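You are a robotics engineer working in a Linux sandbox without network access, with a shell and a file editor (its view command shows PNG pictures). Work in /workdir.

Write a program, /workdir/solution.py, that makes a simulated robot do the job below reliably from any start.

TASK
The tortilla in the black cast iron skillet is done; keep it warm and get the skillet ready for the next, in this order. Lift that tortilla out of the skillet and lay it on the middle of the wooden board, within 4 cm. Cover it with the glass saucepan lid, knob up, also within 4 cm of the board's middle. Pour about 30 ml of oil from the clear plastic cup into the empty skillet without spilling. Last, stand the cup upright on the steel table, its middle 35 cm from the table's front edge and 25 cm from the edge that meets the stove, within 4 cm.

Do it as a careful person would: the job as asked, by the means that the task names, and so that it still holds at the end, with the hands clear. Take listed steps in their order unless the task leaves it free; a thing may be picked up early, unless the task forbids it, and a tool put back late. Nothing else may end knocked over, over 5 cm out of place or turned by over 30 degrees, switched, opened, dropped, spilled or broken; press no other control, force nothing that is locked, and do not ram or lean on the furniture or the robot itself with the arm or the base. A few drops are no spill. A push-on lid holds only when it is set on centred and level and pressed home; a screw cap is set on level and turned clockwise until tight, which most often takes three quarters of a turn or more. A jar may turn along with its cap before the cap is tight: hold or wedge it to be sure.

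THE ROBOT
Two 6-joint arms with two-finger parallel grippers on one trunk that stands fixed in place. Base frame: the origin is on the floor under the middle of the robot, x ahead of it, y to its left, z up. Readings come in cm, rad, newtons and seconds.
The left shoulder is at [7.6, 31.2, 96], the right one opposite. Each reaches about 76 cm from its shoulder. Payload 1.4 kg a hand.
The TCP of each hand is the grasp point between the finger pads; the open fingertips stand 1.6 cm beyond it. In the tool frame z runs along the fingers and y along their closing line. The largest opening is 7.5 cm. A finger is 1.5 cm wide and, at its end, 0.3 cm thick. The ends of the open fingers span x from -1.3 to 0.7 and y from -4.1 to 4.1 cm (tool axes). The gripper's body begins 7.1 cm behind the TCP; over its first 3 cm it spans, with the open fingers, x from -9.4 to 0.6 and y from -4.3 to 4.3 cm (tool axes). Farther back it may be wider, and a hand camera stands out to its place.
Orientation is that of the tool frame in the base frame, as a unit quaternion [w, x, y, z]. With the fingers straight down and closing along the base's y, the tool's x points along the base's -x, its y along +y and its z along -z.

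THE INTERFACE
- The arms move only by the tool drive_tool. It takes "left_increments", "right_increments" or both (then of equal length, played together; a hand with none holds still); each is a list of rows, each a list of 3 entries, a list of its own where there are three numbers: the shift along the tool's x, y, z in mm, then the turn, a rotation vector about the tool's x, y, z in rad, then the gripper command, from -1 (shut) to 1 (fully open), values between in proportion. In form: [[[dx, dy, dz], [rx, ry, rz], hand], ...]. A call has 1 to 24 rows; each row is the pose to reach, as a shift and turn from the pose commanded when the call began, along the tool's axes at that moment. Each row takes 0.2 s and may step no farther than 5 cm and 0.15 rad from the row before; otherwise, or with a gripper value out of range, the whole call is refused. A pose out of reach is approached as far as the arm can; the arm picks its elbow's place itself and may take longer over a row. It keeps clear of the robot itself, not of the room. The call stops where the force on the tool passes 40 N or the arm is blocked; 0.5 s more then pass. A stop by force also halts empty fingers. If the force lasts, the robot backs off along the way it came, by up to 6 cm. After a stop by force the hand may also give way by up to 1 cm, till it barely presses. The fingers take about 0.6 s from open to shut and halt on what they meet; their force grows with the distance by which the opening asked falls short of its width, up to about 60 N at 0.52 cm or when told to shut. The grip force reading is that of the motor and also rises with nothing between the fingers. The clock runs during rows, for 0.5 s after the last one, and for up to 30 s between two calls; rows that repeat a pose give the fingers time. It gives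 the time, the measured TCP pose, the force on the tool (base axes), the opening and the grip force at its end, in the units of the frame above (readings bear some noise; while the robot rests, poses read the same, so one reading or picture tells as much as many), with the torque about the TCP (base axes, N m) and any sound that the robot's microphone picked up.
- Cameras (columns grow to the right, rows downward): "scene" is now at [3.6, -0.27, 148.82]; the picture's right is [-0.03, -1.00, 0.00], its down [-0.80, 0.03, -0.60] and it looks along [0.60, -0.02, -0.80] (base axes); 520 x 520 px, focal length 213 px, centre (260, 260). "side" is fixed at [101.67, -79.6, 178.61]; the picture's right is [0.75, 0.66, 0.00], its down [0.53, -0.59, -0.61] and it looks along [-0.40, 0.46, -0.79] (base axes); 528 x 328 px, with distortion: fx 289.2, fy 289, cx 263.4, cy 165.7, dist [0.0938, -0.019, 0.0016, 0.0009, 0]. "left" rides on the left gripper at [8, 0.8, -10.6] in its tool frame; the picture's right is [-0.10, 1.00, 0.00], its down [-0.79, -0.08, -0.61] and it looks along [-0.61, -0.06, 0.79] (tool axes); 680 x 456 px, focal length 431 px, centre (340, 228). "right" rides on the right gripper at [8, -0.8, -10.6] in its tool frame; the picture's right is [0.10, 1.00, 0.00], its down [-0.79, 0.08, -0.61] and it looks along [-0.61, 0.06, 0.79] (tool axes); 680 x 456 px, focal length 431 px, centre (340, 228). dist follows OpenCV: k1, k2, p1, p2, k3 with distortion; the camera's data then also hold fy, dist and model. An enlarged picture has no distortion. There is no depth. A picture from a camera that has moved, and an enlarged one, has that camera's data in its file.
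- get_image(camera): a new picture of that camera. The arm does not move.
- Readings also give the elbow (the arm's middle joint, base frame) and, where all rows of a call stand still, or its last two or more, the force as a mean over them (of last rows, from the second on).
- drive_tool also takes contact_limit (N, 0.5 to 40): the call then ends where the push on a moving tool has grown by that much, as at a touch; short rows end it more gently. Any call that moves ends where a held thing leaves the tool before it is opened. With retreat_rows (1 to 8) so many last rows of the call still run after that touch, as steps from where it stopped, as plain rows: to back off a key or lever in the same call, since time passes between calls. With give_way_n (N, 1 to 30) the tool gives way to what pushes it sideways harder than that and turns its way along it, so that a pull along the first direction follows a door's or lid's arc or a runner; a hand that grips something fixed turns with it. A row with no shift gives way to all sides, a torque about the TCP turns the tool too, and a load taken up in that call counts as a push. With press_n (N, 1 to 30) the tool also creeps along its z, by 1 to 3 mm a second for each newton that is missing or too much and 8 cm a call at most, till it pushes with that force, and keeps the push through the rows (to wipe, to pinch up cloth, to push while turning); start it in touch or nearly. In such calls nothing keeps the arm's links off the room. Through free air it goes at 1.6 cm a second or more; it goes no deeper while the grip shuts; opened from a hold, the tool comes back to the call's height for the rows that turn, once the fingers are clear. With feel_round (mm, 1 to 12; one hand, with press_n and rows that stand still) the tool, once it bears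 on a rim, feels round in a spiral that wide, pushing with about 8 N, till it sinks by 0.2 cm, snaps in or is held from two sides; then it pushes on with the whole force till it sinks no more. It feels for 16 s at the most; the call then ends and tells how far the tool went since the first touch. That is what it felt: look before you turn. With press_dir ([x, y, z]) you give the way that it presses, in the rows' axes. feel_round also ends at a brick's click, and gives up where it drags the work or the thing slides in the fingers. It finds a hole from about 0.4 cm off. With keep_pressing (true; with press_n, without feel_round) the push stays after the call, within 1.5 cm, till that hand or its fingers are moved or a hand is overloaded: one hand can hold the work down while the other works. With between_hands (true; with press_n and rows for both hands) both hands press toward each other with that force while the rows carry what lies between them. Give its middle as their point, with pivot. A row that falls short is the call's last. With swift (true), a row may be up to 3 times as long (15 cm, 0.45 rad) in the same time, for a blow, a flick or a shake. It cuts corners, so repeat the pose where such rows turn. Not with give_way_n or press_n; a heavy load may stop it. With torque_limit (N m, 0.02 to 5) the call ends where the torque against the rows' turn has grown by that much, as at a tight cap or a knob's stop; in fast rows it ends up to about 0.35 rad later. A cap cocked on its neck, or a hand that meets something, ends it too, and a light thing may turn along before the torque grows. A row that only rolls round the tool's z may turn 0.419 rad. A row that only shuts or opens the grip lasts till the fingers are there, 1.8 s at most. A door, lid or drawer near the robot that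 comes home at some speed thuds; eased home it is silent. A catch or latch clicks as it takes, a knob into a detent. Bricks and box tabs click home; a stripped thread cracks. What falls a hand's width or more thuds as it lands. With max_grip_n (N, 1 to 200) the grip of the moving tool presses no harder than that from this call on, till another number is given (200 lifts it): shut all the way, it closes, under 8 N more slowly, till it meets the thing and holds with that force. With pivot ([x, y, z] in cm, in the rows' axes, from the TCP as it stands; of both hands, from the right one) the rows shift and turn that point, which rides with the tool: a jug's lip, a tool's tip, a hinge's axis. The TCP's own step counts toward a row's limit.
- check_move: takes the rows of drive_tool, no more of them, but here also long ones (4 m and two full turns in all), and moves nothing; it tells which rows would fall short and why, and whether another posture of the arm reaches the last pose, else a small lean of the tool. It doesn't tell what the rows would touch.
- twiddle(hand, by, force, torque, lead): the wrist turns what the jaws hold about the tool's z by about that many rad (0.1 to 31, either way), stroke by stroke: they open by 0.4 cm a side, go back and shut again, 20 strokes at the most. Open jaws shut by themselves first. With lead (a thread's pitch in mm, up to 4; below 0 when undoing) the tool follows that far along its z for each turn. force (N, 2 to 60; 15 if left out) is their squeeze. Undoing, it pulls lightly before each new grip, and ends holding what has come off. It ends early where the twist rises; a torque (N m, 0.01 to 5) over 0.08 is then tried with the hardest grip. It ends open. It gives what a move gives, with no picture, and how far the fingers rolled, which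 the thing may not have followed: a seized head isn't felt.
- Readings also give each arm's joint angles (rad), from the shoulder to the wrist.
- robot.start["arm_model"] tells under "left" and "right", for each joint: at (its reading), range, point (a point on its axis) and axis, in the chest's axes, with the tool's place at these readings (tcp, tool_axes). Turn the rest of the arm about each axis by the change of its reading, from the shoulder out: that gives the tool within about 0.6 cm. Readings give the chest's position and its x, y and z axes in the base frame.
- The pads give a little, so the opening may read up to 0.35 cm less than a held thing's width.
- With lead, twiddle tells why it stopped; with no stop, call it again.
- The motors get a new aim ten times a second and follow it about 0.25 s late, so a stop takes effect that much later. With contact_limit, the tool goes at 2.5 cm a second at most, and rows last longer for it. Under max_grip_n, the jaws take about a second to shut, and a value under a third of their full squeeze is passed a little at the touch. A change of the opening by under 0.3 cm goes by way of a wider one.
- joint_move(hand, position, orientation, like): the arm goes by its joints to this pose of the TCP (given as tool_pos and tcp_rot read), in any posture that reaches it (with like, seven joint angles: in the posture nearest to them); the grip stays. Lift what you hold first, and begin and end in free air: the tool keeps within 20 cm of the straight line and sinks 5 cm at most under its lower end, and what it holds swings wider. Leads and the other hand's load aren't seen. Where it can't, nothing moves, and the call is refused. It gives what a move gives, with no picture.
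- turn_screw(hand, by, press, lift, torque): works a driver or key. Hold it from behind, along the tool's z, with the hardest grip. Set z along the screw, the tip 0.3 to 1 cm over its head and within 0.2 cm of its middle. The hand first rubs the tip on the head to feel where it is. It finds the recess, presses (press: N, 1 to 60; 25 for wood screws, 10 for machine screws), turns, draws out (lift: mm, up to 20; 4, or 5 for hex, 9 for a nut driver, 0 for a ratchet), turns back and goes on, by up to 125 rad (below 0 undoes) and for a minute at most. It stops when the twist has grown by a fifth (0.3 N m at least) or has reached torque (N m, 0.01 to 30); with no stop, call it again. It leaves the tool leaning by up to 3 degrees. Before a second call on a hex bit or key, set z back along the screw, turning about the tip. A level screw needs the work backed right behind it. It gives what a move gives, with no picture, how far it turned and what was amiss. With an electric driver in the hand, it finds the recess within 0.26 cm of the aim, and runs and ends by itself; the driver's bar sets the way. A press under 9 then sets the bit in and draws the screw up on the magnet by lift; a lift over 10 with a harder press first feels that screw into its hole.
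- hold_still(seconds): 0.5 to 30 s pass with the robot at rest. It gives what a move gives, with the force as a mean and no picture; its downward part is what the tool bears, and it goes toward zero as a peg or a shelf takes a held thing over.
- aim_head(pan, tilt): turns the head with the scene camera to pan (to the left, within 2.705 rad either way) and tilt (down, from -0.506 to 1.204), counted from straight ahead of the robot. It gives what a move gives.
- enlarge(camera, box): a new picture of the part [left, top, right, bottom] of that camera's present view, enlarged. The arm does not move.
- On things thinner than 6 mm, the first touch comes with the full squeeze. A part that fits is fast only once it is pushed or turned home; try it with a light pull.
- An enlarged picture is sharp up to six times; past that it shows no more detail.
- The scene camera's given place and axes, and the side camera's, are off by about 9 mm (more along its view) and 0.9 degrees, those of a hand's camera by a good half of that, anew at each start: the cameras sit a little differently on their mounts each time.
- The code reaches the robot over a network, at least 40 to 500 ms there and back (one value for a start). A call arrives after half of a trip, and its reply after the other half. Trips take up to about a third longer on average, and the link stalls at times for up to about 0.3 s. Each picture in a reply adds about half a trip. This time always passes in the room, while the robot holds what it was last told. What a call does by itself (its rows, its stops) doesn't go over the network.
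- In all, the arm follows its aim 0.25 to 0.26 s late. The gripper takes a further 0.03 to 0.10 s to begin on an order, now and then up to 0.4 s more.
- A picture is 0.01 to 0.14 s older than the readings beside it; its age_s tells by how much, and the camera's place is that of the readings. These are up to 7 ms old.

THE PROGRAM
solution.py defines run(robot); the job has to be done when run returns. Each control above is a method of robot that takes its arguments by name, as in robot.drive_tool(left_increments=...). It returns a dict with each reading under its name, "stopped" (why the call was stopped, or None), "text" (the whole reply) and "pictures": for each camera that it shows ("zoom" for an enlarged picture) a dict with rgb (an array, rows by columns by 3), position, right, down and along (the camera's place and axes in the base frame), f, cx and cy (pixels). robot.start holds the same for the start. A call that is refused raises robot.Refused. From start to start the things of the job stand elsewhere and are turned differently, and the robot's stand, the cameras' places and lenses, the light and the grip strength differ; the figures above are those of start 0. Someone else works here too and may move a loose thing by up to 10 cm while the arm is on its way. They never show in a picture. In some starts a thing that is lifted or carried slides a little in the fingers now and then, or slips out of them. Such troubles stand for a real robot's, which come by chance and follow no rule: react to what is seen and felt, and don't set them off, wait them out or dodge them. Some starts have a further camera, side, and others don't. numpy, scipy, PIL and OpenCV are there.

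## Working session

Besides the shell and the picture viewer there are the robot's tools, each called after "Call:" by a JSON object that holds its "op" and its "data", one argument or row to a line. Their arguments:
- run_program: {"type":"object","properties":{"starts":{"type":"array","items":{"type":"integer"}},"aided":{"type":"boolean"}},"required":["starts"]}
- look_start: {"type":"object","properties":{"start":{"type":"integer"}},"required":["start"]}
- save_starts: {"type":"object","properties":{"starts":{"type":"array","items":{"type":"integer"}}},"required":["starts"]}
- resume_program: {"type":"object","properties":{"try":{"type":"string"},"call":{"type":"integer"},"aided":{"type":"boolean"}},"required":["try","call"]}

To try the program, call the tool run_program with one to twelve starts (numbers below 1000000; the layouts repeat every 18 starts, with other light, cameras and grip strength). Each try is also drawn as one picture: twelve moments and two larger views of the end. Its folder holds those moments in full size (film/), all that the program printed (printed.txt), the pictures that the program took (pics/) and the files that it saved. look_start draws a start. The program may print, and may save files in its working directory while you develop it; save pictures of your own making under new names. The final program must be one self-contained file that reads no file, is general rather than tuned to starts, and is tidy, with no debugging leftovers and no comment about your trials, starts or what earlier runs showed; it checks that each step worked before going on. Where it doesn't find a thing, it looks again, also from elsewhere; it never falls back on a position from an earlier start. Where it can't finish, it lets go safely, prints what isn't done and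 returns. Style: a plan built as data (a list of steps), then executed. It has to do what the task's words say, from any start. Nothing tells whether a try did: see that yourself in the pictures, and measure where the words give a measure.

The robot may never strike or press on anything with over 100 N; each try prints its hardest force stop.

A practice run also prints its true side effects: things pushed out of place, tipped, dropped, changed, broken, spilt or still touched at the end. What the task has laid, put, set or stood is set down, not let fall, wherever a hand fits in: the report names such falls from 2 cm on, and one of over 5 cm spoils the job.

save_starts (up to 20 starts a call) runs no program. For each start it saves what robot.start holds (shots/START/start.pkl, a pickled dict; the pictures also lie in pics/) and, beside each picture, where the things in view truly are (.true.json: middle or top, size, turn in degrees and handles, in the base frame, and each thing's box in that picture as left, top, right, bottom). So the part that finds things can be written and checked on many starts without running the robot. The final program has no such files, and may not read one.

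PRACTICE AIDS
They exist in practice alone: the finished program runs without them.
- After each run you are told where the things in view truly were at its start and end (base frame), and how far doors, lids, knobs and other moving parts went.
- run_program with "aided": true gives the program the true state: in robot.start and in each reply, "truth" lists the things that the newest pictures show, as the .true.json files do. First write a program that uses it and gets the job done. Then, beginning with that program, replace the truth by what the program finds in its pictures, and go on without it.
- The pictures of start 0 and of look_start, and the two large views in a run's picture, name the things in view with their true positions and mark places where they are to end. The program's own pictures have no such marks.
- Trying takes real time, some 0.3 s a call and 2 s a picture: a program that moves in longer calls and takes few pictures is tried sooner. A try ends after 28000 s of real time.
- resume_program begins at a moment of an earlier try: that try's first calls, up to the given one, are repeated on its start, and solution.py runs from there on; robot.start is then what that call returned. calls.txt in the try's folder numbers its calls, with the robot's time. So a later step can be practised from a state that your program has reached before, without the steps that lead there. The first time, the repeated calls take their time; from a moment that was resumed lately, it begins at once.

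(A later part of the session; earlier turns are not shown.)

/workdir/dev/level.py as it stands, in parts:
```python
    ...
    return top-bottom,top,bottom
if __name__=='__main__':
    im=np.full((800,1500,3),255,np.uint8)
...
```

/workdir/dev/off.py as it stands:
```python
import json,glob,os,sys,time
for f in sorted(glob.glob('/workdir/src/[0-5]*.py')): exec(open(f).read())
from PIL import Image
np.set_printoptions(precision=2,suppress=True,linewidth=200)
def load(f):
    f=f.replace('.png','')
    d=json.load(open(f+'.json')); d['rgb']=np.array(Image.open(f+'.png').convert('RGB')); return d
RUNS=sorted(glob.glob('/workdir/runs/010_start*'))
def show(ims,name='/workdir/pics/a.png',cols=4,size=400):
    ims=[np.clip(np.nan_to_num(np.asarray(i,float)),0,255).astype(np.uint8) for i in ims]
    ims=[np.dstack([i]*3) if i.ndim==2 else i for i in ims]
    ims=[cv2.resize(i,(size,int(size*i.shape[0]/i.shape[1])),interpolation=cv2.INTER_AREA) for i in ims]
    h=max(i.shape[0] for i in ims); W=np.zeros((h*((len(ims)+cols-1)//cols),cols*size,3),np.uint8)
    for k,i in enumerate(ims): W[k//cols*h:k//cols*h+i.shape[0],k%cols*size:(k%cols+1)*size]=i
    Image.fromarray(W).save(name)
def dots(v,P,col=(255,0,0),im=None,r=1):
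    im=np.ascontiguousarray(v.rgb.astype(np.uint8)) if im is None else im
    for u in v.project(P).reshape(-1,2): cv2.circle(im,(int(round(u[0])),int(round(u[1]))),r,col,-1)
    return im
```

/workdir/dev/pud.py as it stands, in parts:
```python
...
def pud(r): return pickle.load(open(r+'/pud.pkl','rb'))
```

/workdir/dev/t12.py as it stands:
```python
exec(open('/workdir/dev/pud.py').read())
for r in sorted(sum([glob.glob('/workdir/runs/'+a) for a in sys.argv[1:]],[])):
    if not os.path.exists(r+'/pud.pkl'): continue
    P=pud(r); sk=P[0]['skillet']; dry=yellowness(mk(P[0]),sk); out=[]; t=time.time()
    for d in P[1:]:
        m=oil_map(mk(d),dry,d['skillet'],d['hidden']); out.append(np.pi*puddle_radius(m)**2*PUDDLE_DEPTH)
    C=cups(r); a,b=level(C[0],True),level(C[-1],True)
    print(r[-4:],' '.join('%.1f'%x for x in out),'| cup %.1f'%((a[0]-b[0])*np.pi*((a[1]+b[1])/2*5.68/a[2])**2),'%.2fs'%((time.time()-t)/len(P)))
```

Call:
{"op": "run_program", "data": {
  "starts": [111,202,204,205,206,207,208,209],
  "aided": true
}}

```text
start 111: the program ran to its end; ended at 327 s after 235 calls; force stops 0; side effects: none; picture: runs/020_start111/film.png
truly, at the start (base frame, cm): tortilla middle [63.7, -53.2, 90.6], its own corners [[56.7, -53.9, 90.6], [64.4, -60.1, 90.6], [70.7, -52.6, 90.6], [63.0, -46.3, 90.6]], 100% lying open; board top [44.0, -18.0, 92.2], turned -90.0 degrees; saucepan lid middle [51.0, 17.0, 92.9], turned 7.0 degrees; deli cup middle [73.6, -27.7, 93.8], turned -179.0 degrees; cast iron skillet middle [57.1, -53.6, 93.4], turned -173.0 degrees; middle drawer middle [46.9, 38.2, 75.4], slid to 0.0 (shut 0.0, open 38.0); hot plate knob middle [48.2, -54.0, 80.0], turned to 180.0 degrees (shut 0.0, open 180.0);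 cooler handle middle [60.7, 49.5, 100.0], turned to 112.0 degrees (shut 112.0, open 0.0); wooden board middle [44.0, -18.0, 91.1], turned -90.0 degrees; offset spatula middle [42.0, 64.9, 91.4], turned -90.0 degrees; cooler lid middle [70.3, 49.5, 107.8], turned to -0.0 degrees (shut 0.0, open 108.0); beach cooler middle [70.5, 49.5, 98.2], turned -90.0 degrees
truly, at the end (base frame, cm): tortilla middle [43.3, -17.2, 92.3], its own corners [[38.9, -22.7, 92.3], [48.7, -21.6, 92.3], [47.8, -11.7, 92.3], [37.9, -12.8, 92.3]], 100% lying open; board top [44.0, -18.0, 92.2], turned -90.0 degrees; saucepan lid middle [44.1, -17.0, 95.3], turned -27.0 degrees; deli cup middle [65.1, -13.6, 93.8], turned -134.0 degrees; cast iron skillet middle [57.1, -53.6, 93.4], turned -173.0 degrees; steel table top [70.0, 38.1, 90.0], turned -90.0 degrees; hot plate knob middle [48.2, -54.0, 80.0], turned to 180.0 degrees (shut 0.0, open 180.0); cooler handle middle [60.7, 49.5, 100.0], turned to 112.0 degrees (shut 112.0, open 0.0); middle drawer middle [46.9, 38.2, 75.4], slid to 0.0 (shut 0.0, open 38.0); wooden board middle [44.0, -18.0, 91.1], turned -90.0 degrees
truly, parts that move: middle drawer slides from 0 (shut) to 380 (open) mm: 0 at the start, 0 to 0 on the way, 0 at the end; hot plate knob turns from 0 (shut) to 180 (open) degrees: 180 at the start, 180 to 180 on the way, 180 at the end; cooler handle turns from 112 (shut) to 0 (open) degrees: 112 at the start, 112 to 112 on the way, 112 at the end; cooler lid turns from 0 (shut) to 108 (open) degrees: -0 at the start, -0 to -0 on the way, -0 at the end; right drawer slides from 0 (shut) to 380 (open) mm: 0 at the start, 0 to 0 on the way, 0 at the end; press lever turns from 0 (shut) to 183 (open) degrees: 183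 at the start, 183 to 183 on the way, 183 at the end
Done, with about 32 ml of oil in the skillet.

start 202: the program ran to its end; ended at 349 s after 210 calls; force stops 0; side effects: none; picture: runs/020_start202/film.png
truly, at the start (base frame, cm): tortilla middle [57.8, -50.6, 90.6], its own corners [[61.6, -56.5, 90.6], [63.6, -46.8, 90.6], [53.9, -44.6, 90.6], [51.9, -54.4, 90.6]], 100% lying open; board top [42.3, -16.4, 92.2], turned -80.0 degrees; saucepan lid middle [42.7, 22.6, 92.9], turned -170.0 degrees; deli cup middle [73.6, -23.5, 93.8], turned 88.0 degrees; cast iron skillet middle [61.1, -56.2, 93.4], turned -56.0 degrees; middle drawer middle [46.9, 38.2, 75.4], slid to 0.0 (shut 0.0, open 38.0); hot plate knob middle [48.2, -54.0, 80.0], turned to 180.0 degrees (shut 0.0, open 180.0); cooler handle middle [60.7, 49.5, 100.0], turned to 112.0 degrees (shut 112.0, open 0.0); wooden board middle [42.3, -16.4, 91.1], turned -80.0 degrees; offset spatula middle [42.0, 64.9, 91.4], turned -90.0 degrees; cooler lid middle [70.3, 49.5, 107.8], turned to -0.0 degrees (shut 0.0, open 108.0)
truly, at the end (base frame, cm): tortilla middle [41.4, -16.0, 92.3], its own corners [[48.3, -17.7, 92.3], [43.1, -9.3, 92.3], [34.6, -14.3, 92.3], [39.8, -22.8, 92.3]], 100% lying open; board top [42.3, -16.4, 92.2], turned -80.0 degrees; saucepan lid middle [41.2, -17.5, 95.3], turned 149.0 degrees; deli cup middle [66.7, -14.3, 93.8], turned 60.0 degrees; cast iron skillet middle [61.1, -56.2, 93.4], turned -56.0 degrees; steel table top [70.0, 38.1, 90.0], turned -90.0 degrees; offset spatula middle [42.0, 64.9, 91.4], turned -90.0 degrees; hot plate knob middle [48.2, -54.0, 80.0], turned to 180.0 degrees (shut 0.0, open 180.0); cooler handle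 middle [60.7, 49.5, 100.0], turned to 112.0 degrees (shut 112.0, open 0.0); middle drawer middle [46.9, 38.2, 75.4], slid to 0.0 (shut 0.0, open 38.0); wooden board middle [42.3, -16.4, 91.1], turned -80.0 degrees
truly, parts that move: middle drawer slides from 0 (shut) to 380 (open) mm: 0 at the start, 0 to 0 on the way, 0 at the end; hot plate knob turns from 0 (shut) to 180 (open) degrees: 180 at the start, 180 to 180 on the way, 180 at the end; cooler handle turns from 112 (shut) to 0 (open) degrees: 112 at the start, 112 to 112 on the way, 112 at the end; cooler lid turns from 0 (shut) to 108 (open) degrees: -0 at the start, -0 to -0 on the way, -0 at the end; right drawer slides from 0 (shut) to 380 (open) mm: 0 at the start, 0 to 0 on the way, 0 at the end; press lever turns from 0 (shut) to 183 (open) degrees: 183 at the start, 183 to 183 on the way, 183 at the end
Done, with about 31 ml of oil in the skillet.

start 204: the program ran to its end; ended at 563 s after 389 calls; force stops 0; side effects: none; picture: runs/020_start204/film.png
truly, at the start (base frame, cm): tortilla middle [64.2, -40.0, 90.6], its own corners [[71.3, -39.9, 90.6], [64.1, -33.1, 90.6], [57.2, -40.2, 90.6], [64.4, -47.0, 90.6]], 100% lying open; board top [44.0, -8.0, 92.2], turned -90.0 degrees; saucepan lid middle [51.1, 27.5, 92.9], turned -93.0 degrees; deli cup middle [74.2, -20.5, 93.8], turned -9.0 degrees; cast iron skillet middle [70.8, -40.1, 93.4], turned 2.0 degrees; steel table top [70.0, 48.1, 90.0], turned -90.0 degrees; hot plate knob middle [48.2, -44.0, 80.0], turned to 180.0 degrees (shut 0.0, open 180.0); wooden board middle [44.0, -8.0, 91.1], turned -90.0 degrees; middle drawer middle [46.9, 48.2, 75.4], slid to 0.0 (shut 0.0, open 38.0); cooler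 handle middle [60.7, 59.5, 100.0], turned to 112.0 degrees (shut 112.0, open 0.0); offset spatula middle [42.0, 74.9, 91.4], turned -90.0 degrees; right drawer middle [46.9, 0.9, 75.4], slid to 0.0 (shut 0.0, open 38.0)
truly, at the end (base frame, cm): tortilla middle [42.5, -6.6, 92.3], its own corners [[47.3, -1.6, 92.3], [37.5, -1.9, 92.3], [37.6, -11.7, 92.4], [47.5, -11.5, 92.3]], 100% lying open; board top [44.0, -8.0, 92.2], turned -90.0 degrees; saucepan lid middle [43.8, -5.4, 95.3], turned -139.0 degrees; deli cup middle [64.7, -6.2, 93.8], turned 33.0 degrees; cast iron skillet middle [70.8, -40.1, 93.4], turned 3.0 degrees; steel table top [70.0, 48.1, 90.0], turned -90.0 degrees; middle drawer middle [46.9, 48.2, 75.4], slid to 0.0 (shut 0.0, open 38.0); hot plate knob middle [48.2, -44.0, 80.0], turned to 180.0 degrees (shut 0.0, open 180.0); cooler handle middle [60.7, 59.5, 100.0], turned to 112.0 degrees (shut 112.0, open 0.0); offset spatula middle [42.0, 74.9, 91.4], turned -90.0 degrees
truly, parts that move: hot plate knob turns from 0 (shut) to 180 (open) degrees: 180 at the start, 180 to 180 on the way, 180 at the end; middle drawer slides from 0 (shut) to 380 (open) mm: 0 at the start, 0 to 0 on the way, 0 at the end; cooler handle turns from 112 (shut) to 0 (open) degrees: 112 at the start, 112 to 112 on the way, 112 at the end; right drawer slides from 0 (shut) to 380 (open) mm: 0 at the start, 0 to 0 on the way, 0 at the end; press lever turns from 0 (shut) to 183 (open) degrees: 183 at the start, 183 to 183 on the way, 183 at the end; cooler lid turns from 0 (shut) to 108 (open) degrees: -0 at the start, -0 to -0 on the way, -0 at the end
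Trouble: the hand does not get to the lid.
FAILED cover_tortilla False 139 t=213
Trouble: the hand does not get to the lid.
FAILED cover_tortilla False 193 t=301
!! 282 drive_tool None ['right hand out of reach, approached as far as the arm can: row 4 (row 4: the arm is stretc']
Done, with about 37 ml of oil in the skillet.

start 205: the program ran to its end; ended at 371 s after 221 calls; force stops 0; side effects: none; picture: runs/020_start205/film.png
truly, at the start (base frame, cm): tortilla middle [58.2, -43.1, 90.6], its own corners [[59.5, -50.0, 90.6], [65.0, -41.8, 90.6], [56.9, -36.2, 90.6], [51.3, -44.4, 90.6]], 100% lying open; board top [44.0, -8.0, 92.2], turned -90.0 degrees; saucepan lid middle [40.6, 30.8, 92.9], turned -113.0 degrees; deli cup middle [67.4, -7.4, 93.8], turned 73.0 degrees; cast iron skillet middle [59.2, -49.6, 93.4], turned -78.0 degrees; hot plate knob middle [48.2, -44.0, 80.0], turned to 180.0 degrees (shut 0.0, open 180.0); wooden board middle [44.0, -8.0, 91.1], turned -90.0 degrees; middle drawer middle [46.9, 48.2, 75.4], slid to 0.0 (shut 0.0, open 38.0); cooler handle middle [60.7, 59.5, 100.0], turned to 112.0 degrees (shut 112.0, open 0.0); offset spatula middle [42.0, 74.9, 91.4], turned -90.0 degrees; right drawer middle [46.9, 0.9, 75.4], slid to 0.0 (shut 0.0, open 38.0)
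truly, at the end (base frame, cm): tortilla middle [43.4, -7.8, 92.3], its own corners [[49.2, -11.8, 92.3], [47.3, -2.1, 92.3], [37.6, -3.8, 92.3], [39.4, -13.5, 92.3]], 100% lying open; board top [44.0, -8.0, 92.2], turned -90.0 degrees; saucepan lid middle [43.3, -8.2, 95.3], turned -160.0 degrees; deli cup middle [66.5, -3.2, 93.8], turned 94.0 degrees; cast iron skillet middle [59.2, -49.6, 93.4], turned -78.0 degrees; steel table top [70.0, 48.1, 90.0], turned -90.0 degrees; hot plate knob middle [48.2, -44.0, 80.0], turned to 180.0 degrees (shut 0.0, open 180.0); middle drawer middle [46.9, 48.2, 75.4], slid to 0.0 (shut 0.0, open 38.0); cooler handle middle [60.7, 59.5, 100.0], turned to 112.0 degrees (shut 112.0, open 0.0)
truly, parts that move: hot plate knob turns from 0 (shut) to 180 (open) degrees: 180 at the start, 180 to 180 on the way, 180 at the end; middle drawer slides from 0 (shut) to 380 (open) mm: 0 at the start, 0 to 0 on the way, 0 at the end; cooler handle turns from 112 (shut) to 0 (open) degrees: 112 at the start, 112 to 112 on the way, 112 at the end; right drawer slides from 0 (shut) to 380 (open) mm: 0 at the start, 0 to 0 on the way, 0 at the end; press lever turns from 0 (shut) to 183 (open) degrees: 183 at the start, 183 to 183 on the way, 183 at the end; cooler lid turns from 0 (shut) to 108 (open) degrees: -0 at the start, -0 to -0 on the way, -0 at the end
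Done, with about 31 ml of oil in the skillet.

start 206: the program ran to its end; ended at 330 s after 232 calls; force stops 0; side effects: none; picture: runs/020_start206/film.png
truly, at the start (base frame, cm): tortilla middle [64.4, -49.0, 90.6], its own corners [[62.3, -55.7, 90.6], [71.0, -51.2, 90.6], [66.6, -42.3, 90.6], [57.8, -46.9, 90.6]], 100% lying open; board top [49.0, -13.0, 92.2], turned -90.0 degrees; saucepan lid middle [54.1, 21.3, 92.9], turned -30.0 degrees; deli cup middle [75.0, -23.5, 93.8], turned -14.0 degrees; cast iron skillet middle [62.2, -55.2, 93.4], turned -107.0 degrees; steel table top [75.0, 43.1, 90.0], turned -90.0 degrees; wooden board middle [49.0, -13.0, 91.1], turned -90.0 degrees; middle drawer middle [51.9, 43.2, 75.4], slid to 0.0 (shut 0.0, open 38.0); right drawer middle [51.9, -4.1, 75.4], slid to 0.0 (shut 0.0, open 38.0); hot plate knob middle [53.2, -49.0, 80.0], turned to 180.0 degrees (shut 0.0, open 180.0); cooler handle middle [65.7, 54.5, 100.0], turned to 112.0 degrees (shut 112.0, open 0.0)
truly, at the end (base frame, cm): tortilla middle [49.4, -13.7, 92.3], its own corners [[52.1, -20.2, 92.3], [55.7, -11.0, 92.3], [46.7, -7.2, 92.3], [42.9, -16.4, 92.3]], 100% lying open; board top [49.0, -13.0, 92.2], turned -90.0 degrees; saucepan lid middle [50.1, -13.3, 95.3], turned -64.0 degrees; deli cup middle [70.5, -8.9, 93.8], turned 23.0 degrees; cast iron skillet middle [62.2, -55.2, 93.4], turned -107.0 degrees; steel table top [75.0, 43.1, 90.0], turned -90.0 degrees; offset spatula middle [47.0, 69.9, 91.4], turned -90.0 degrees; hot plate knob middle [53.2, -49.0, 80.0], turned to 180.0 degrees (shut 0.0, open 180.0); middle drawer middle [51.9, 43.2, 75.4], slid to 0.0 (shut 0.0, open 38.0); cooler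 handle middle [65.7, 54.5, 100.0], turned to 112.0 degrees (shut 112.0, open 0.0)
truly, parts that move: middle drawer slides from 0 (shut) to 380 (open) mm: 0 at the start, 0 to 0 on the way, 0 at the end; right drawer slides from 0 (shut) to 380 (open) mm: 0 at the start, 0 to 0 on the way, 0 at the end; hot plate knob turns from 0 (shut) to 180 (open) degrees: 180 at the start, 180 to 180 on the way, 180 at the end; cooler handle turns from 112 (shut) to 0 (open) degrees: 112 at the start, 112 to 112 on the way, 112 at the end; press lever turns from 0 (shut) to 183 (open) degrees: 183 at the start, 183 to 183 on the way, 183 at the end; cooler lid turns from 0 (shut) to 108 (open) degrees: -0 at the start, -0 to -0 on the way, -0 at the end
!! 68 drive_tool None ["right hand out of reach, approached as far as the arm can: row 1 (row 1: the arm can't tak"]
!! 124 drive_tool None ['right hand out of reach, approached as far as the arm can: row 2 (row 2: the arm is stretc']
!! 134 drive_tool None ['right hand out of reach, approached as far as the arm can: row 2 (row 2: the arm is stretc']
!! 135 drive_tool None ['right hand out of reach, approached as far as the arm can: row 4 (row 4: the arm is stretc']
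Done, with about 34 ml of oil in the skillet.

start 207: the program ran to its end; ended at 303 s after 214 calls; force stops 0; side effects: none; picture: runs/020_start207/film.png
truly, at the start (base frame, cm): tortilla middle [57.9, -53.5, 90.6], its own corners [[57.7, -60.5, 90.6], [64.8, -53.6, 90.6], [58.0, -46.4, 90.6], [50.9, -53.3, 90.6]], 100% lying open; board top [41.3, -16.1, 92.2], turned 88.0 degrees; saucepan lid middle [44.3, 23.2, 92.9], turned -43.0 degrees; deli cup middle [71.8, -30.2, 93.8], turned 104.0 degrees; cast iron skillet middle [57.5, -60.0, 93.4], turned -90.0 degrees; steel table top [70.0, 38.1, 90.0], turned -90.0 degrees; middle drawer middle [46.9, 38.2, 75.4], slid to 0.0 (shut 0.0, open 38.0); hot plate knob middle [48.2, -54.0, 80.0], turned to 180.0 degrees (shut 0.0, open 180.0); cooler handle middle [60.7, 49.5, 100.0], turned to 112.0 degrees (shut 112.0, open 0.0); wooden board middle [41.3, -16.1, 91.1], turned 88.0 degrees; offset spatula middle [42.0, 64.9, 91.4], turned -90.0 degrees; cooler lid middle [70.3, 49.5, 107.8], turned to -0.0 degrees (shut 0.0, open 108.0); beach cooler middle [70.5, 49.5, 98.2], turned -90.0 degrees
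truly, at the end (base frame, cm): tortilla middle [40.5, -15.6, 92.3], its own corners [[45.6, -20.4, 92.3], [45.3, -10.6, 92.3], [35.4, -10.7, 92.3], [35.7, -20.6, 92.3]], 100% lying open; board top [41.3, -16.1, 92.2], turned 88.0 degrees; saucepan lid middle [40.8, -16.1, 95.3], turned -86.0 degrees; deli cup middle [66.7, -14.5, 93.8], turned 91.0 degrees; cast iron skillet middle [57.5, -60.0, 93.4], turned -90.0 degrees; steel table top [70.0, 38.1, 90.0], turned -90.0 degrees; offset spatula middle [42.0, 64.9, 91.4], turned -90.0 degrees; hot plate knob middle [48.2, -54.0, 80.0], turned to 180.0 degrees (shut 0.0, open 180.0); cooler handle middle [60.7, 49.5, 100.0], turned to 112.0 degrees (shut 112.0, open 0.0); middle drawer middle [46.9, 38.2, 75.4], slid to 0.0 (shut 0.0, open 38.0); wooden board middle [41.3, -16.1, 91.1], turned 88.0 degrees
truly, parts that move: middle drawer slides from 0 (shut) to 380 (open) mm: 0 at the start, 0 to 0 on the way, 0 at the end; hot plate knob turns from 0 (shut) to 180 (open) degrees: 180 at the start, 180 to 180 on the way, 180 at the end; cooler handle turns from 112 (shut) to 0 (open) degrees: 112 at the start, 112 to 112 on the way, 112 at the end; cooler lid turns from 0 (shut) to 108 (open) degrees: -0 at the start, -0 to -0 on the way, -0 at the end; right drawer slides from 0 (shut) to 380 (open) mm: 0 at the start, 0 to 0 on the way, 0 at the end; press lever turns from 0 (shut) to 183 (open) degrees: 183 at the start, 183 to 183 on the way, 183 at the end
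!! 52 drive_tool None ["right hand out of reach, approached as far as the arm can: row 3 (row 3: the arm can't tak"]
Done, with about 33 ml of oil in the skillet.

start 208: the program ran to its end; ended at 328 s after 231 calls; force stops 0; side effects: none; picture: runs/020_start208/film.png
truly, at the start (base frame, cm): tortilla middle [54.4, -43.4, 90.6], its own corners [[57.6, -49.7, 90.6], [60.6, -40.3, 90.6], [51.3, -37.1, 90.6], [48.2, -46.5, 90.6]], 100% lying open; board top [44.0, -8.0, 92.2], turned -90.0 degrees; saucepan lid middle [46.4, 29.6, 92.9], turned -86.0 degrees; deli cup middle [70.3, -12.4, 93.8], turned 20.0 degrees; cast iron skillet middle [57.1, -49.4, 93.4], turned -62.0 degrees; steel table top [70.0, 48.1, 90.0], turned -90.0 degrees; hot plate knob middle [48.2, -44.0, 80.0], turned to 180.0 degrees (shut 0.0, open 180.0); wooden board middle [44.0, -8.0, 91.1], turned -90.0 degrees; middle drawer middle [46.9, 48.2, 75.4], slid to 0.0 (shut 0.0, open 38.0); cooler handle middle [60.7, 59.5, 100.0], turned to 112.0 degrees (shut 112.0, open 0.0); offset spatula middle [42.0, 74.9, 91.4], turned -90.0 degrees; right drawer middle [46.9, 0.9, 75.4], slid to 0.0 (shut 0.0, open 38.0)
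truly, at the end (base frame, cm): tortilla middle [44.2, -8.6, 92.3], its own corners [[50.8, -11.0, 92.3], [46.6, -2.1, 92.3], [37.6, -6.1, 92.3], [41.8, -15.1, 92.3]], 100% lying open; board top [44.0, -8.0, 92.2], turned -90.0 degrees; saucepan lid middle [45.1, -7.8, 95.3], turned -130.0 degrees; deli cup middle [65.5, -4.1, 93.8], turned 55.0 degrees; cast iron skillet middle [57.1, -49.4, 93.4], turned -62.0 degrees; steel table top [70.0, 48.1, 90.0], turned -90.0 degrees; hot plate knob middle [48.2, -44.0, 80.0], turned to 180.0 degrees (shut 0.0, open 180.0); middle drawer middle [46.9, 48.2, 75.4], slid to 0.0 (shut 0.0, open 38.0); offset spatula middle [42.0, 74.9, 91.4], turned -90.0 degrees; cooler handle middle [60.7, 59.5, 100.0], turned to 112.0 degrees (shut 112.0, open 0.0)
truly, parts that move: hot plate knob turns from 0 (shut) to 180 (open) degrees: 180 at the start, 180 to 180 on the way, 180 at the end; middle drawer slides from 0 (shut) to 380 (open) mm: 0 at the start, 0 to 0 on the way, 0 at the end; cooler handle turns from 112 (shut) to 0 (open) degrees: 112 at the start, 112 to 112 on the way, 112 at the end; right drawer slides from 0 (shut) to 380 (open) mm: 0 at the start, 0 to 0 on the way, 0 at the end; press lever turns from 0 (shut) to 183 (open) degrees: 183 at the start, 183 to 183 on the way, 183 at the end; cooler lid turns from 0 (shut) to 108 (open) degrees: -0 at the start, -0 to -0 on the way, -0 at the end
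!! 85 drive_tool stopped in row 8 (left hand): the held thing left the tool; the commanded pose is now the measured one []
Trouble: the left arm was stopped: stopped in row 8 (left hand): the held thing left the tool; the commanded pose is now the measured one.
FAILED cover_tortilla False 87 t=136
Done, with about 30 ml of oil in the skillet.

start 209: the program ran to its end; ended at 298 s after 219 calls; force stops 0; side effects: none; picture: runs/020_start209/film.png
truly, at the start (base frame, cm): tortilla middle [62.7, -39.7, 90.6], its own corners [[62.0, -46.7, 90.6], [69.6, -40.3, 90.6], [63.4, -32.6, 90.6], [55.7, -39.0, 90.6]], 100% lying open; board top [44.0, -8.0, 92.2], turned -90.0 degrees; saucepan lid middle [47.5, 27.9, 92.9], turned 59.0 degrees; deli cup middle [69.1, -11.9, 93.8], turned -111.0 degrees; cast iron skillet middle [61.8, -46.2, 93.4], turned -95.0 degrees; steel table top [70.0, 48.1, 90.0], turned -90.0 degrees; hot plate knob middle [48.2, -44.0, 80.0], turned to 180.0 degrees (shut 0.0, open 180.0); wooden board middle [44.0, -8.0, 91.1], turned -90.0 degrees; middle drawer middle [46.9, 48.2, 75.4], slid to 0.0 (shut 0.0, open 38.0); cooler handle middle [60.7, 59.5, 100.0], turned to 112.0 degrees (shut 112.0, open 0.0); offset spatula middle [42.0, 74.9, 91.4], turned -90.0 degrees; right drawer middle [46.9, 0.9, 75.4], slid to 0.0 (shut 0.0, open 38.0)
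truly, at the end (base frame, cm): tortilla middle [42.5, -7.4, 92.3], its own corners [[47.5, -12.4, 92.3], [47.4, -2.5, 92.3], [37.5, -2.5, 92.3], [37.6, -12.4, 92.3]], 100% lying open; board top [44.0, -8.0, 92.2], turned -90.0 degrees; saucepan lid middle [42.7, -8.4, 95.3], turned 17.0 degrees; deli cup middle [66.1, -3.6, 93.8], turned -92.0 degrees; cast iron skillet middle [61.8, -46.2, 93.4], turned -94.0 degrees; steel table top [70.0, 48.1, 90.0], turned -90.0 degrees; hot plate knob middle [48.2, -44.0, 80.0], turned to 180.0 degrees (shut 0.0, open 180.0); offset spatula middle [42.0, 74.9, 91.4], turned -90.0 degrees; middle drawer middle [46.9, 48.2, 75.4], slid to 0.0 (shut 0.0, open 38.0); cooler handle middle [60.7, 59.5, 100.0], turned to 112.0 degrees (shut 112.0, open 0.0)
truly, parts that move: hot plate knob turns from 0 (shut) to 180 (open) degrees: 180 at the start, 180 to 180 on the way, 180 at the end; middle drawer slides from 0 (shut) to 380 (open) mm: 0 at the start, 0 to 0 on the way, 0 at the end; cooler handle turns from 112 (shut) to 0 (open) degrees: 112 at the start, 112 to 112 on the way, 112 at the end; right drawer slides from 0 (shut) to 380 (open) mm: 0 at the start, 0 to 0 on the way, 0 at the end; press lever turns from 0 (shut) to 183 (open) degrees: 183 at the start, 183 to 183 on the way, 183 at the end; cooler lid turns from 0 (shut) to 108 (open) degrees: -0 at the start, -0 to -0 on the way, -0 at the end
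Done, with about 33 ml of oil in the skillet.
```

```bash
cd /workdir && cat > dev/t15.py <<'EOF'
exec(open('/workdir/dev/pud.py').read())
def hand(r): return pickle.load(open(r+'/hand.pkl','rb'))
if __name__=='__main__' and len(sys.argv)>2:
    ims=[]
    for r in sorted(glob.glob('/workdir/runs/'+sys.argv[1])):
        H=hand(r)
        for tag in sys.argv[2:]:
            h=[h for h in H if h['tag']==tag][0]
            im=np.ascontiguousarray(np.asarray(h['pic']['rgb'])[::-1,::-1]).copy(); cv2.putText(im,r[-3:]+' '+tag+' %.1f'%h['pose'][0][2],(5,440),0,1,(255,255,0),2); ims.append(im)
    show(ims,cols=4,size=480)
EOF
python3 dev/t15.py '020_*' 'lid over' 'lid open'; python3 dev/t12.py '020_*'
```

```text
t111 0.0 0.0 0.0 0.0 0.0 0.0 0.0 0.0 3.1 6.3 10.6 14.3 17.2 19.7 21.5 22.2 22.9 23.4 25.3 25.3 26.3 26.1 26.7 27.7 28.7 29.8 32.4 32.0 30.2 | cup 29.5 0.19s
t202 0.0 0.0 0.0 0.0 0.0 0.0 0.0 0.0 0.0 0.0 3.8 9.0 14.0 16.7 18.8 19.5 19.8 20.8 24.7 27.6 31.4 31.3 31.4 | cup 27.1 0.19s
t204 0.0 0.0 0.0 0.0 0.0 0.0 0.0 0.0 0.0 0.0 4.9 10.7 15.2 17.1 19.0 20.5 20.9 22.4 23.7 26.0 27.4 27.3 27.7 28.6 30.0 36.8 35.0 40.2 | cup 27.8 0.18s
t205 0.0 0.0 0.0 0.0 0.0 0.0 0.0 0.0 0.0 0.0 0.0 2.9 7.2 11.2 14.5 17.4 21.4 24.9 25.3 25.2 26.0 27.6 29.6 31.4 31.4 31.6 | cup 29.2 0.18s
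t206 0.0 0.0 0.0 0.0 0.0 0.0 0.0 0.0 0.0 0.0 0.0 4.8 10.6 14.8 17.8 20.4 22.1 23.8 25.6 25.1 25.2 25.9 25.7 27.4 29.1 33.6 33.9 33.4 | cup 30.0 0.19s
t207 0.0 0.0 0.0 0.0 0.0 0.0 0.0 0.0 0.0 2.1 5.2 9.8 13.2 16.1 18.2 20.4 20.5 20.9 20.9 22.8 25.8 28.7 32.9 33.5 33.5 | cup 28.7 0.17s
t208 0.0 0.0 0.0 0.0 0.0 0.0 0.0 0.0 0.0 0.0 0.0 4.5 9.5 13.2 15.0 16.3 17.4 19.6 22.5 25.7 27.8 29.8 29.6 30.0 | cup 27.7 0.18s
t209 0.0 0.0 0.0 0.0 0.0 0.0 0.0 0.0 4.8 9.3 13.0 15.5 17.9 19.9 20.8 22.5 22.9 23.0 22.9 23.9 25.7 27.9 33.4 33.2 33.0 | cup 27.7 0.17s
```

View /workdir/pics/a.png

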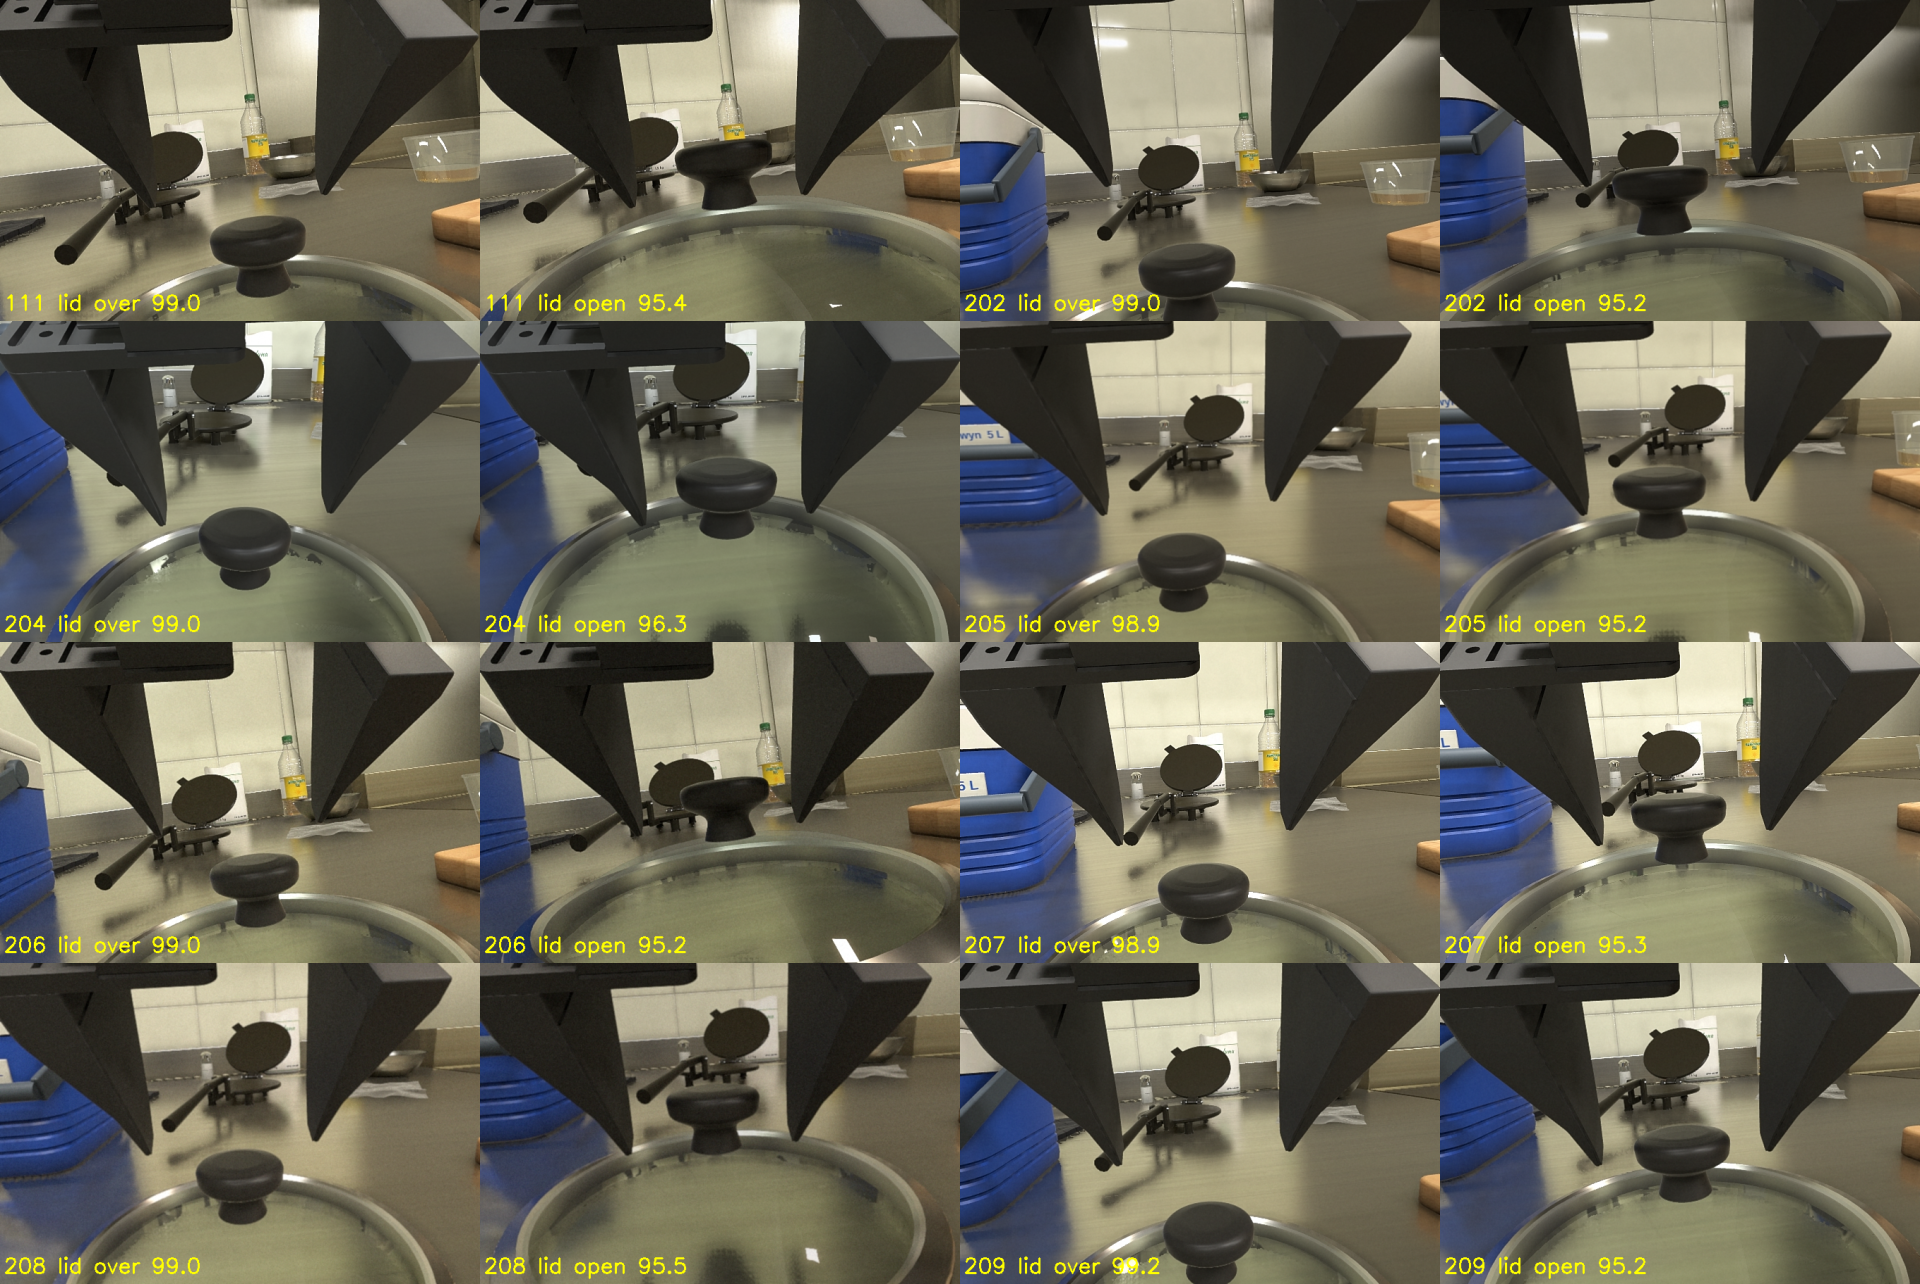

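```bash
cd /workdir && python3 dev/t15.py '020_*' 'cup open' 'cup shut'; for s in 111 202 204 205 206 207 208 209; do echo $s $(grep "press " runs/020_start$s/log.txt | tail -2 | head -1 | cut -c1-100); grep "fingers.*right 0" runs/020_start$s/log.txt | tail -1 | cut -c1-150; grep "hold.*cup" runs/020_start$s/log.txt | sed 's/.*gap/gap/' | sed -n '2p;3p;$p' | tr '\n' ' '; echo; done
```

```text
111 press 48 roll -2.2 M -0.00 Fz 9.5 pitch 49.3 [ 62.54 -52.26 90.31] 7.46 tortilla [64.2, -53.3,
   fingers 135 right 0 at [ 71.97 -22.49  97.16] lead [-0.19  0.18  0.21] dR [ 0.24  0.35 -0.02] F [0.4, 0.5, -0.2] gap 0.51
gap 0.51 cup [70.3, -27.3, 100.8] tilt 4 z [96.5, 105.2] open  gap 0.51 cup [64.6, -45.8, 101.3] tilt 4 z [96.9, 105.7] open  gap 0.42 cup [64.7, -14.3, 102.2] tilt 6 z [97.5, 106.9] open  
202 press 47 roll 0.8 M 0.00 Fz 10.9 pitch 27.6 [ 55.73 -50.01 90.41] 7.5 tortilla [58.2, -50.8, 9
   fingers 121 right 0 at [ 70.84 -18.91  96.87] lead [-0.1  -0.03  0.68] dR [-0.02 -0.57 -0.14] F [7.4, 1.6, 1.1] gap 0.48
gap 0.48 cup [70.5, -23.3, 100.3] tilt 2 z [96.2, 104.4] open  gap 0.48 cup [60.1, -45.2, 100.8] tilt 2 z [96.8, 104.9] open  gap 0.41 cup [64.2, -15.5, 102.7] tilt 4 z [98.3, 107.1] open  
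204 press 62 roll -2.4 M -0.03 Fz 9.2 pitch 37.7 [ 62.51 -41.11 89.76] 7.5 tortilla [64.7, -40.2,
   fingers 280 right 0 at [ 72.04 -16.7   96.81] lead [-0.01  0.06 -0.06] dR [-0.08  0.4  -0.16] F [4.4, 0.7, 1.5] gap 0.34
gap 0.34 cup [70.8, -21.7, 99.1] tilt 5 z [94.7, 103.5] open  gap 0.34 cup [66.1, -35.8, 100.4] tilt 4 z [96.1, 104.7] open  gap 0.34 cup [62.9, -7.3, 101.6] tilt 2 z [97.5, 105.7] open  
205 press 50 roll 1.3 M -0.09 Fz 9.1 pitch 25.1 [ 55.99 -42.67 90.48] 7.5 tortilla [58.7, -43.1, 9
   fingers 128 right 0 at [63.33 -3.63 96.66] lead [0.04 0.05 0.91] dR [ 0.34 -0.84 -0.  ] F [3.1, 0.6, -0.8] gap 0.47
gap 0.47 cup [66.1, -7.6, 102.7] tilt 2 z [98.6, 106.9] open  gap 0.45 cup [59.6, -37.0, 101.2] tilt 2 z [97.2, 105.3] open  gap 0.31 cup [65.0, -4.6, 102.8] tilt 8 z [97.9, 107.7] open  
206 press 50 roll -0.2 M 0.04 Fz 9.5 pitch 46.2 [ 63.09 -47.97 91.42] 7.46 tortilla [65.2, -49.3,
   fingers 132 right 0 at [ 72.86 -18.11  97.02] lead [-0.14 -0.19  0.16] dR [0.27 0.64 0.18] F [1.9, -0.1, -0.3] gap 0.88
gap 0.88 cup [70.5, -23.0, 100.5] tilt 4 z [96.2, 104.8] open  gap 0.88 cup [66.4, -41.6, 101.9] tilt 0 z [98.0, 105.8] open  gap 0.84 cup [66.1, -11.2, 102.3] tilt 3 z [98.1, 106.5] open  
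207 press 48 roll 0.1 M 0.01 Fz 11.6 pitch 28.1 [ 55.76 -53.05 90.58] 7.45 tortilla [58.4, -53.7,
   fingers 121 right 0 at [ 70.28 -25.11  96.86] lead [-0.09  0.11  0.81] dR [ 0.17 -0.99  0.11] F [8.2, -0.3, 1.6] gap 0.56
gap 0.53 cup [69.9, -30.1, 100.5] tilt 2 z [96.5, 104.6] open  gap 0.53 cup [60.7, -48.2, 100.8] tilt 1 z [96.8, 104.8] open  gap 0.5 cup [63.4, -15.9, 102.8] tilt 6 z [98.3, 107.3] open  
208 press 50 roll 1.3 M -0.08 Fz 12.1 pitch 21.7 [ 52.4 -42.47 90.78] 7.49 tortilla [54.7, -43.5,
   fingers 139 right 0 at [67.02 -7.71 97.03] lead [-0.23  0.11  0.12] dR [-0.05  0.35  0.19] F [4.7, 1.1, 2.1] gap 0.67
gap 0.67 cup [67.6, -12.7, 100.1] tilt 4 z [95.9, 104.3] open  gap 0.67 cup [56.1, -37.2, 101.2] tilt 2 z [97.1, 105.3] open  gap 0.64 cup [63.6, -5.7, 101.7] tilt 2 z [97.5, 105.8] open  
209 press 50 roll -1.4 M 0.01 Fz 9.2 pitch 31.5 [ 61.16 -40.09 90.53] 7.51 tortilla [63.2, -39.8,
   fingers 128 right 0 at [66.18 -8.06 97.14] lead [-0.22  0.26  0.46] dR [0.43 0.04 0.39] F [3.4, 1.1, 0.3] gap 0.56
gap 0.54 cup [67.0, -12.5, 100.5] tilt 4 z [96.2, 104.8] open  gap 0.49 cup [64.0, -33.6, 101.4] tilt 5 z [97.0, 105.9] open  gap 0.4 cup [64.9, -5.1, 101.5] tilt 8 z [96.8, 106.2] open  
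```

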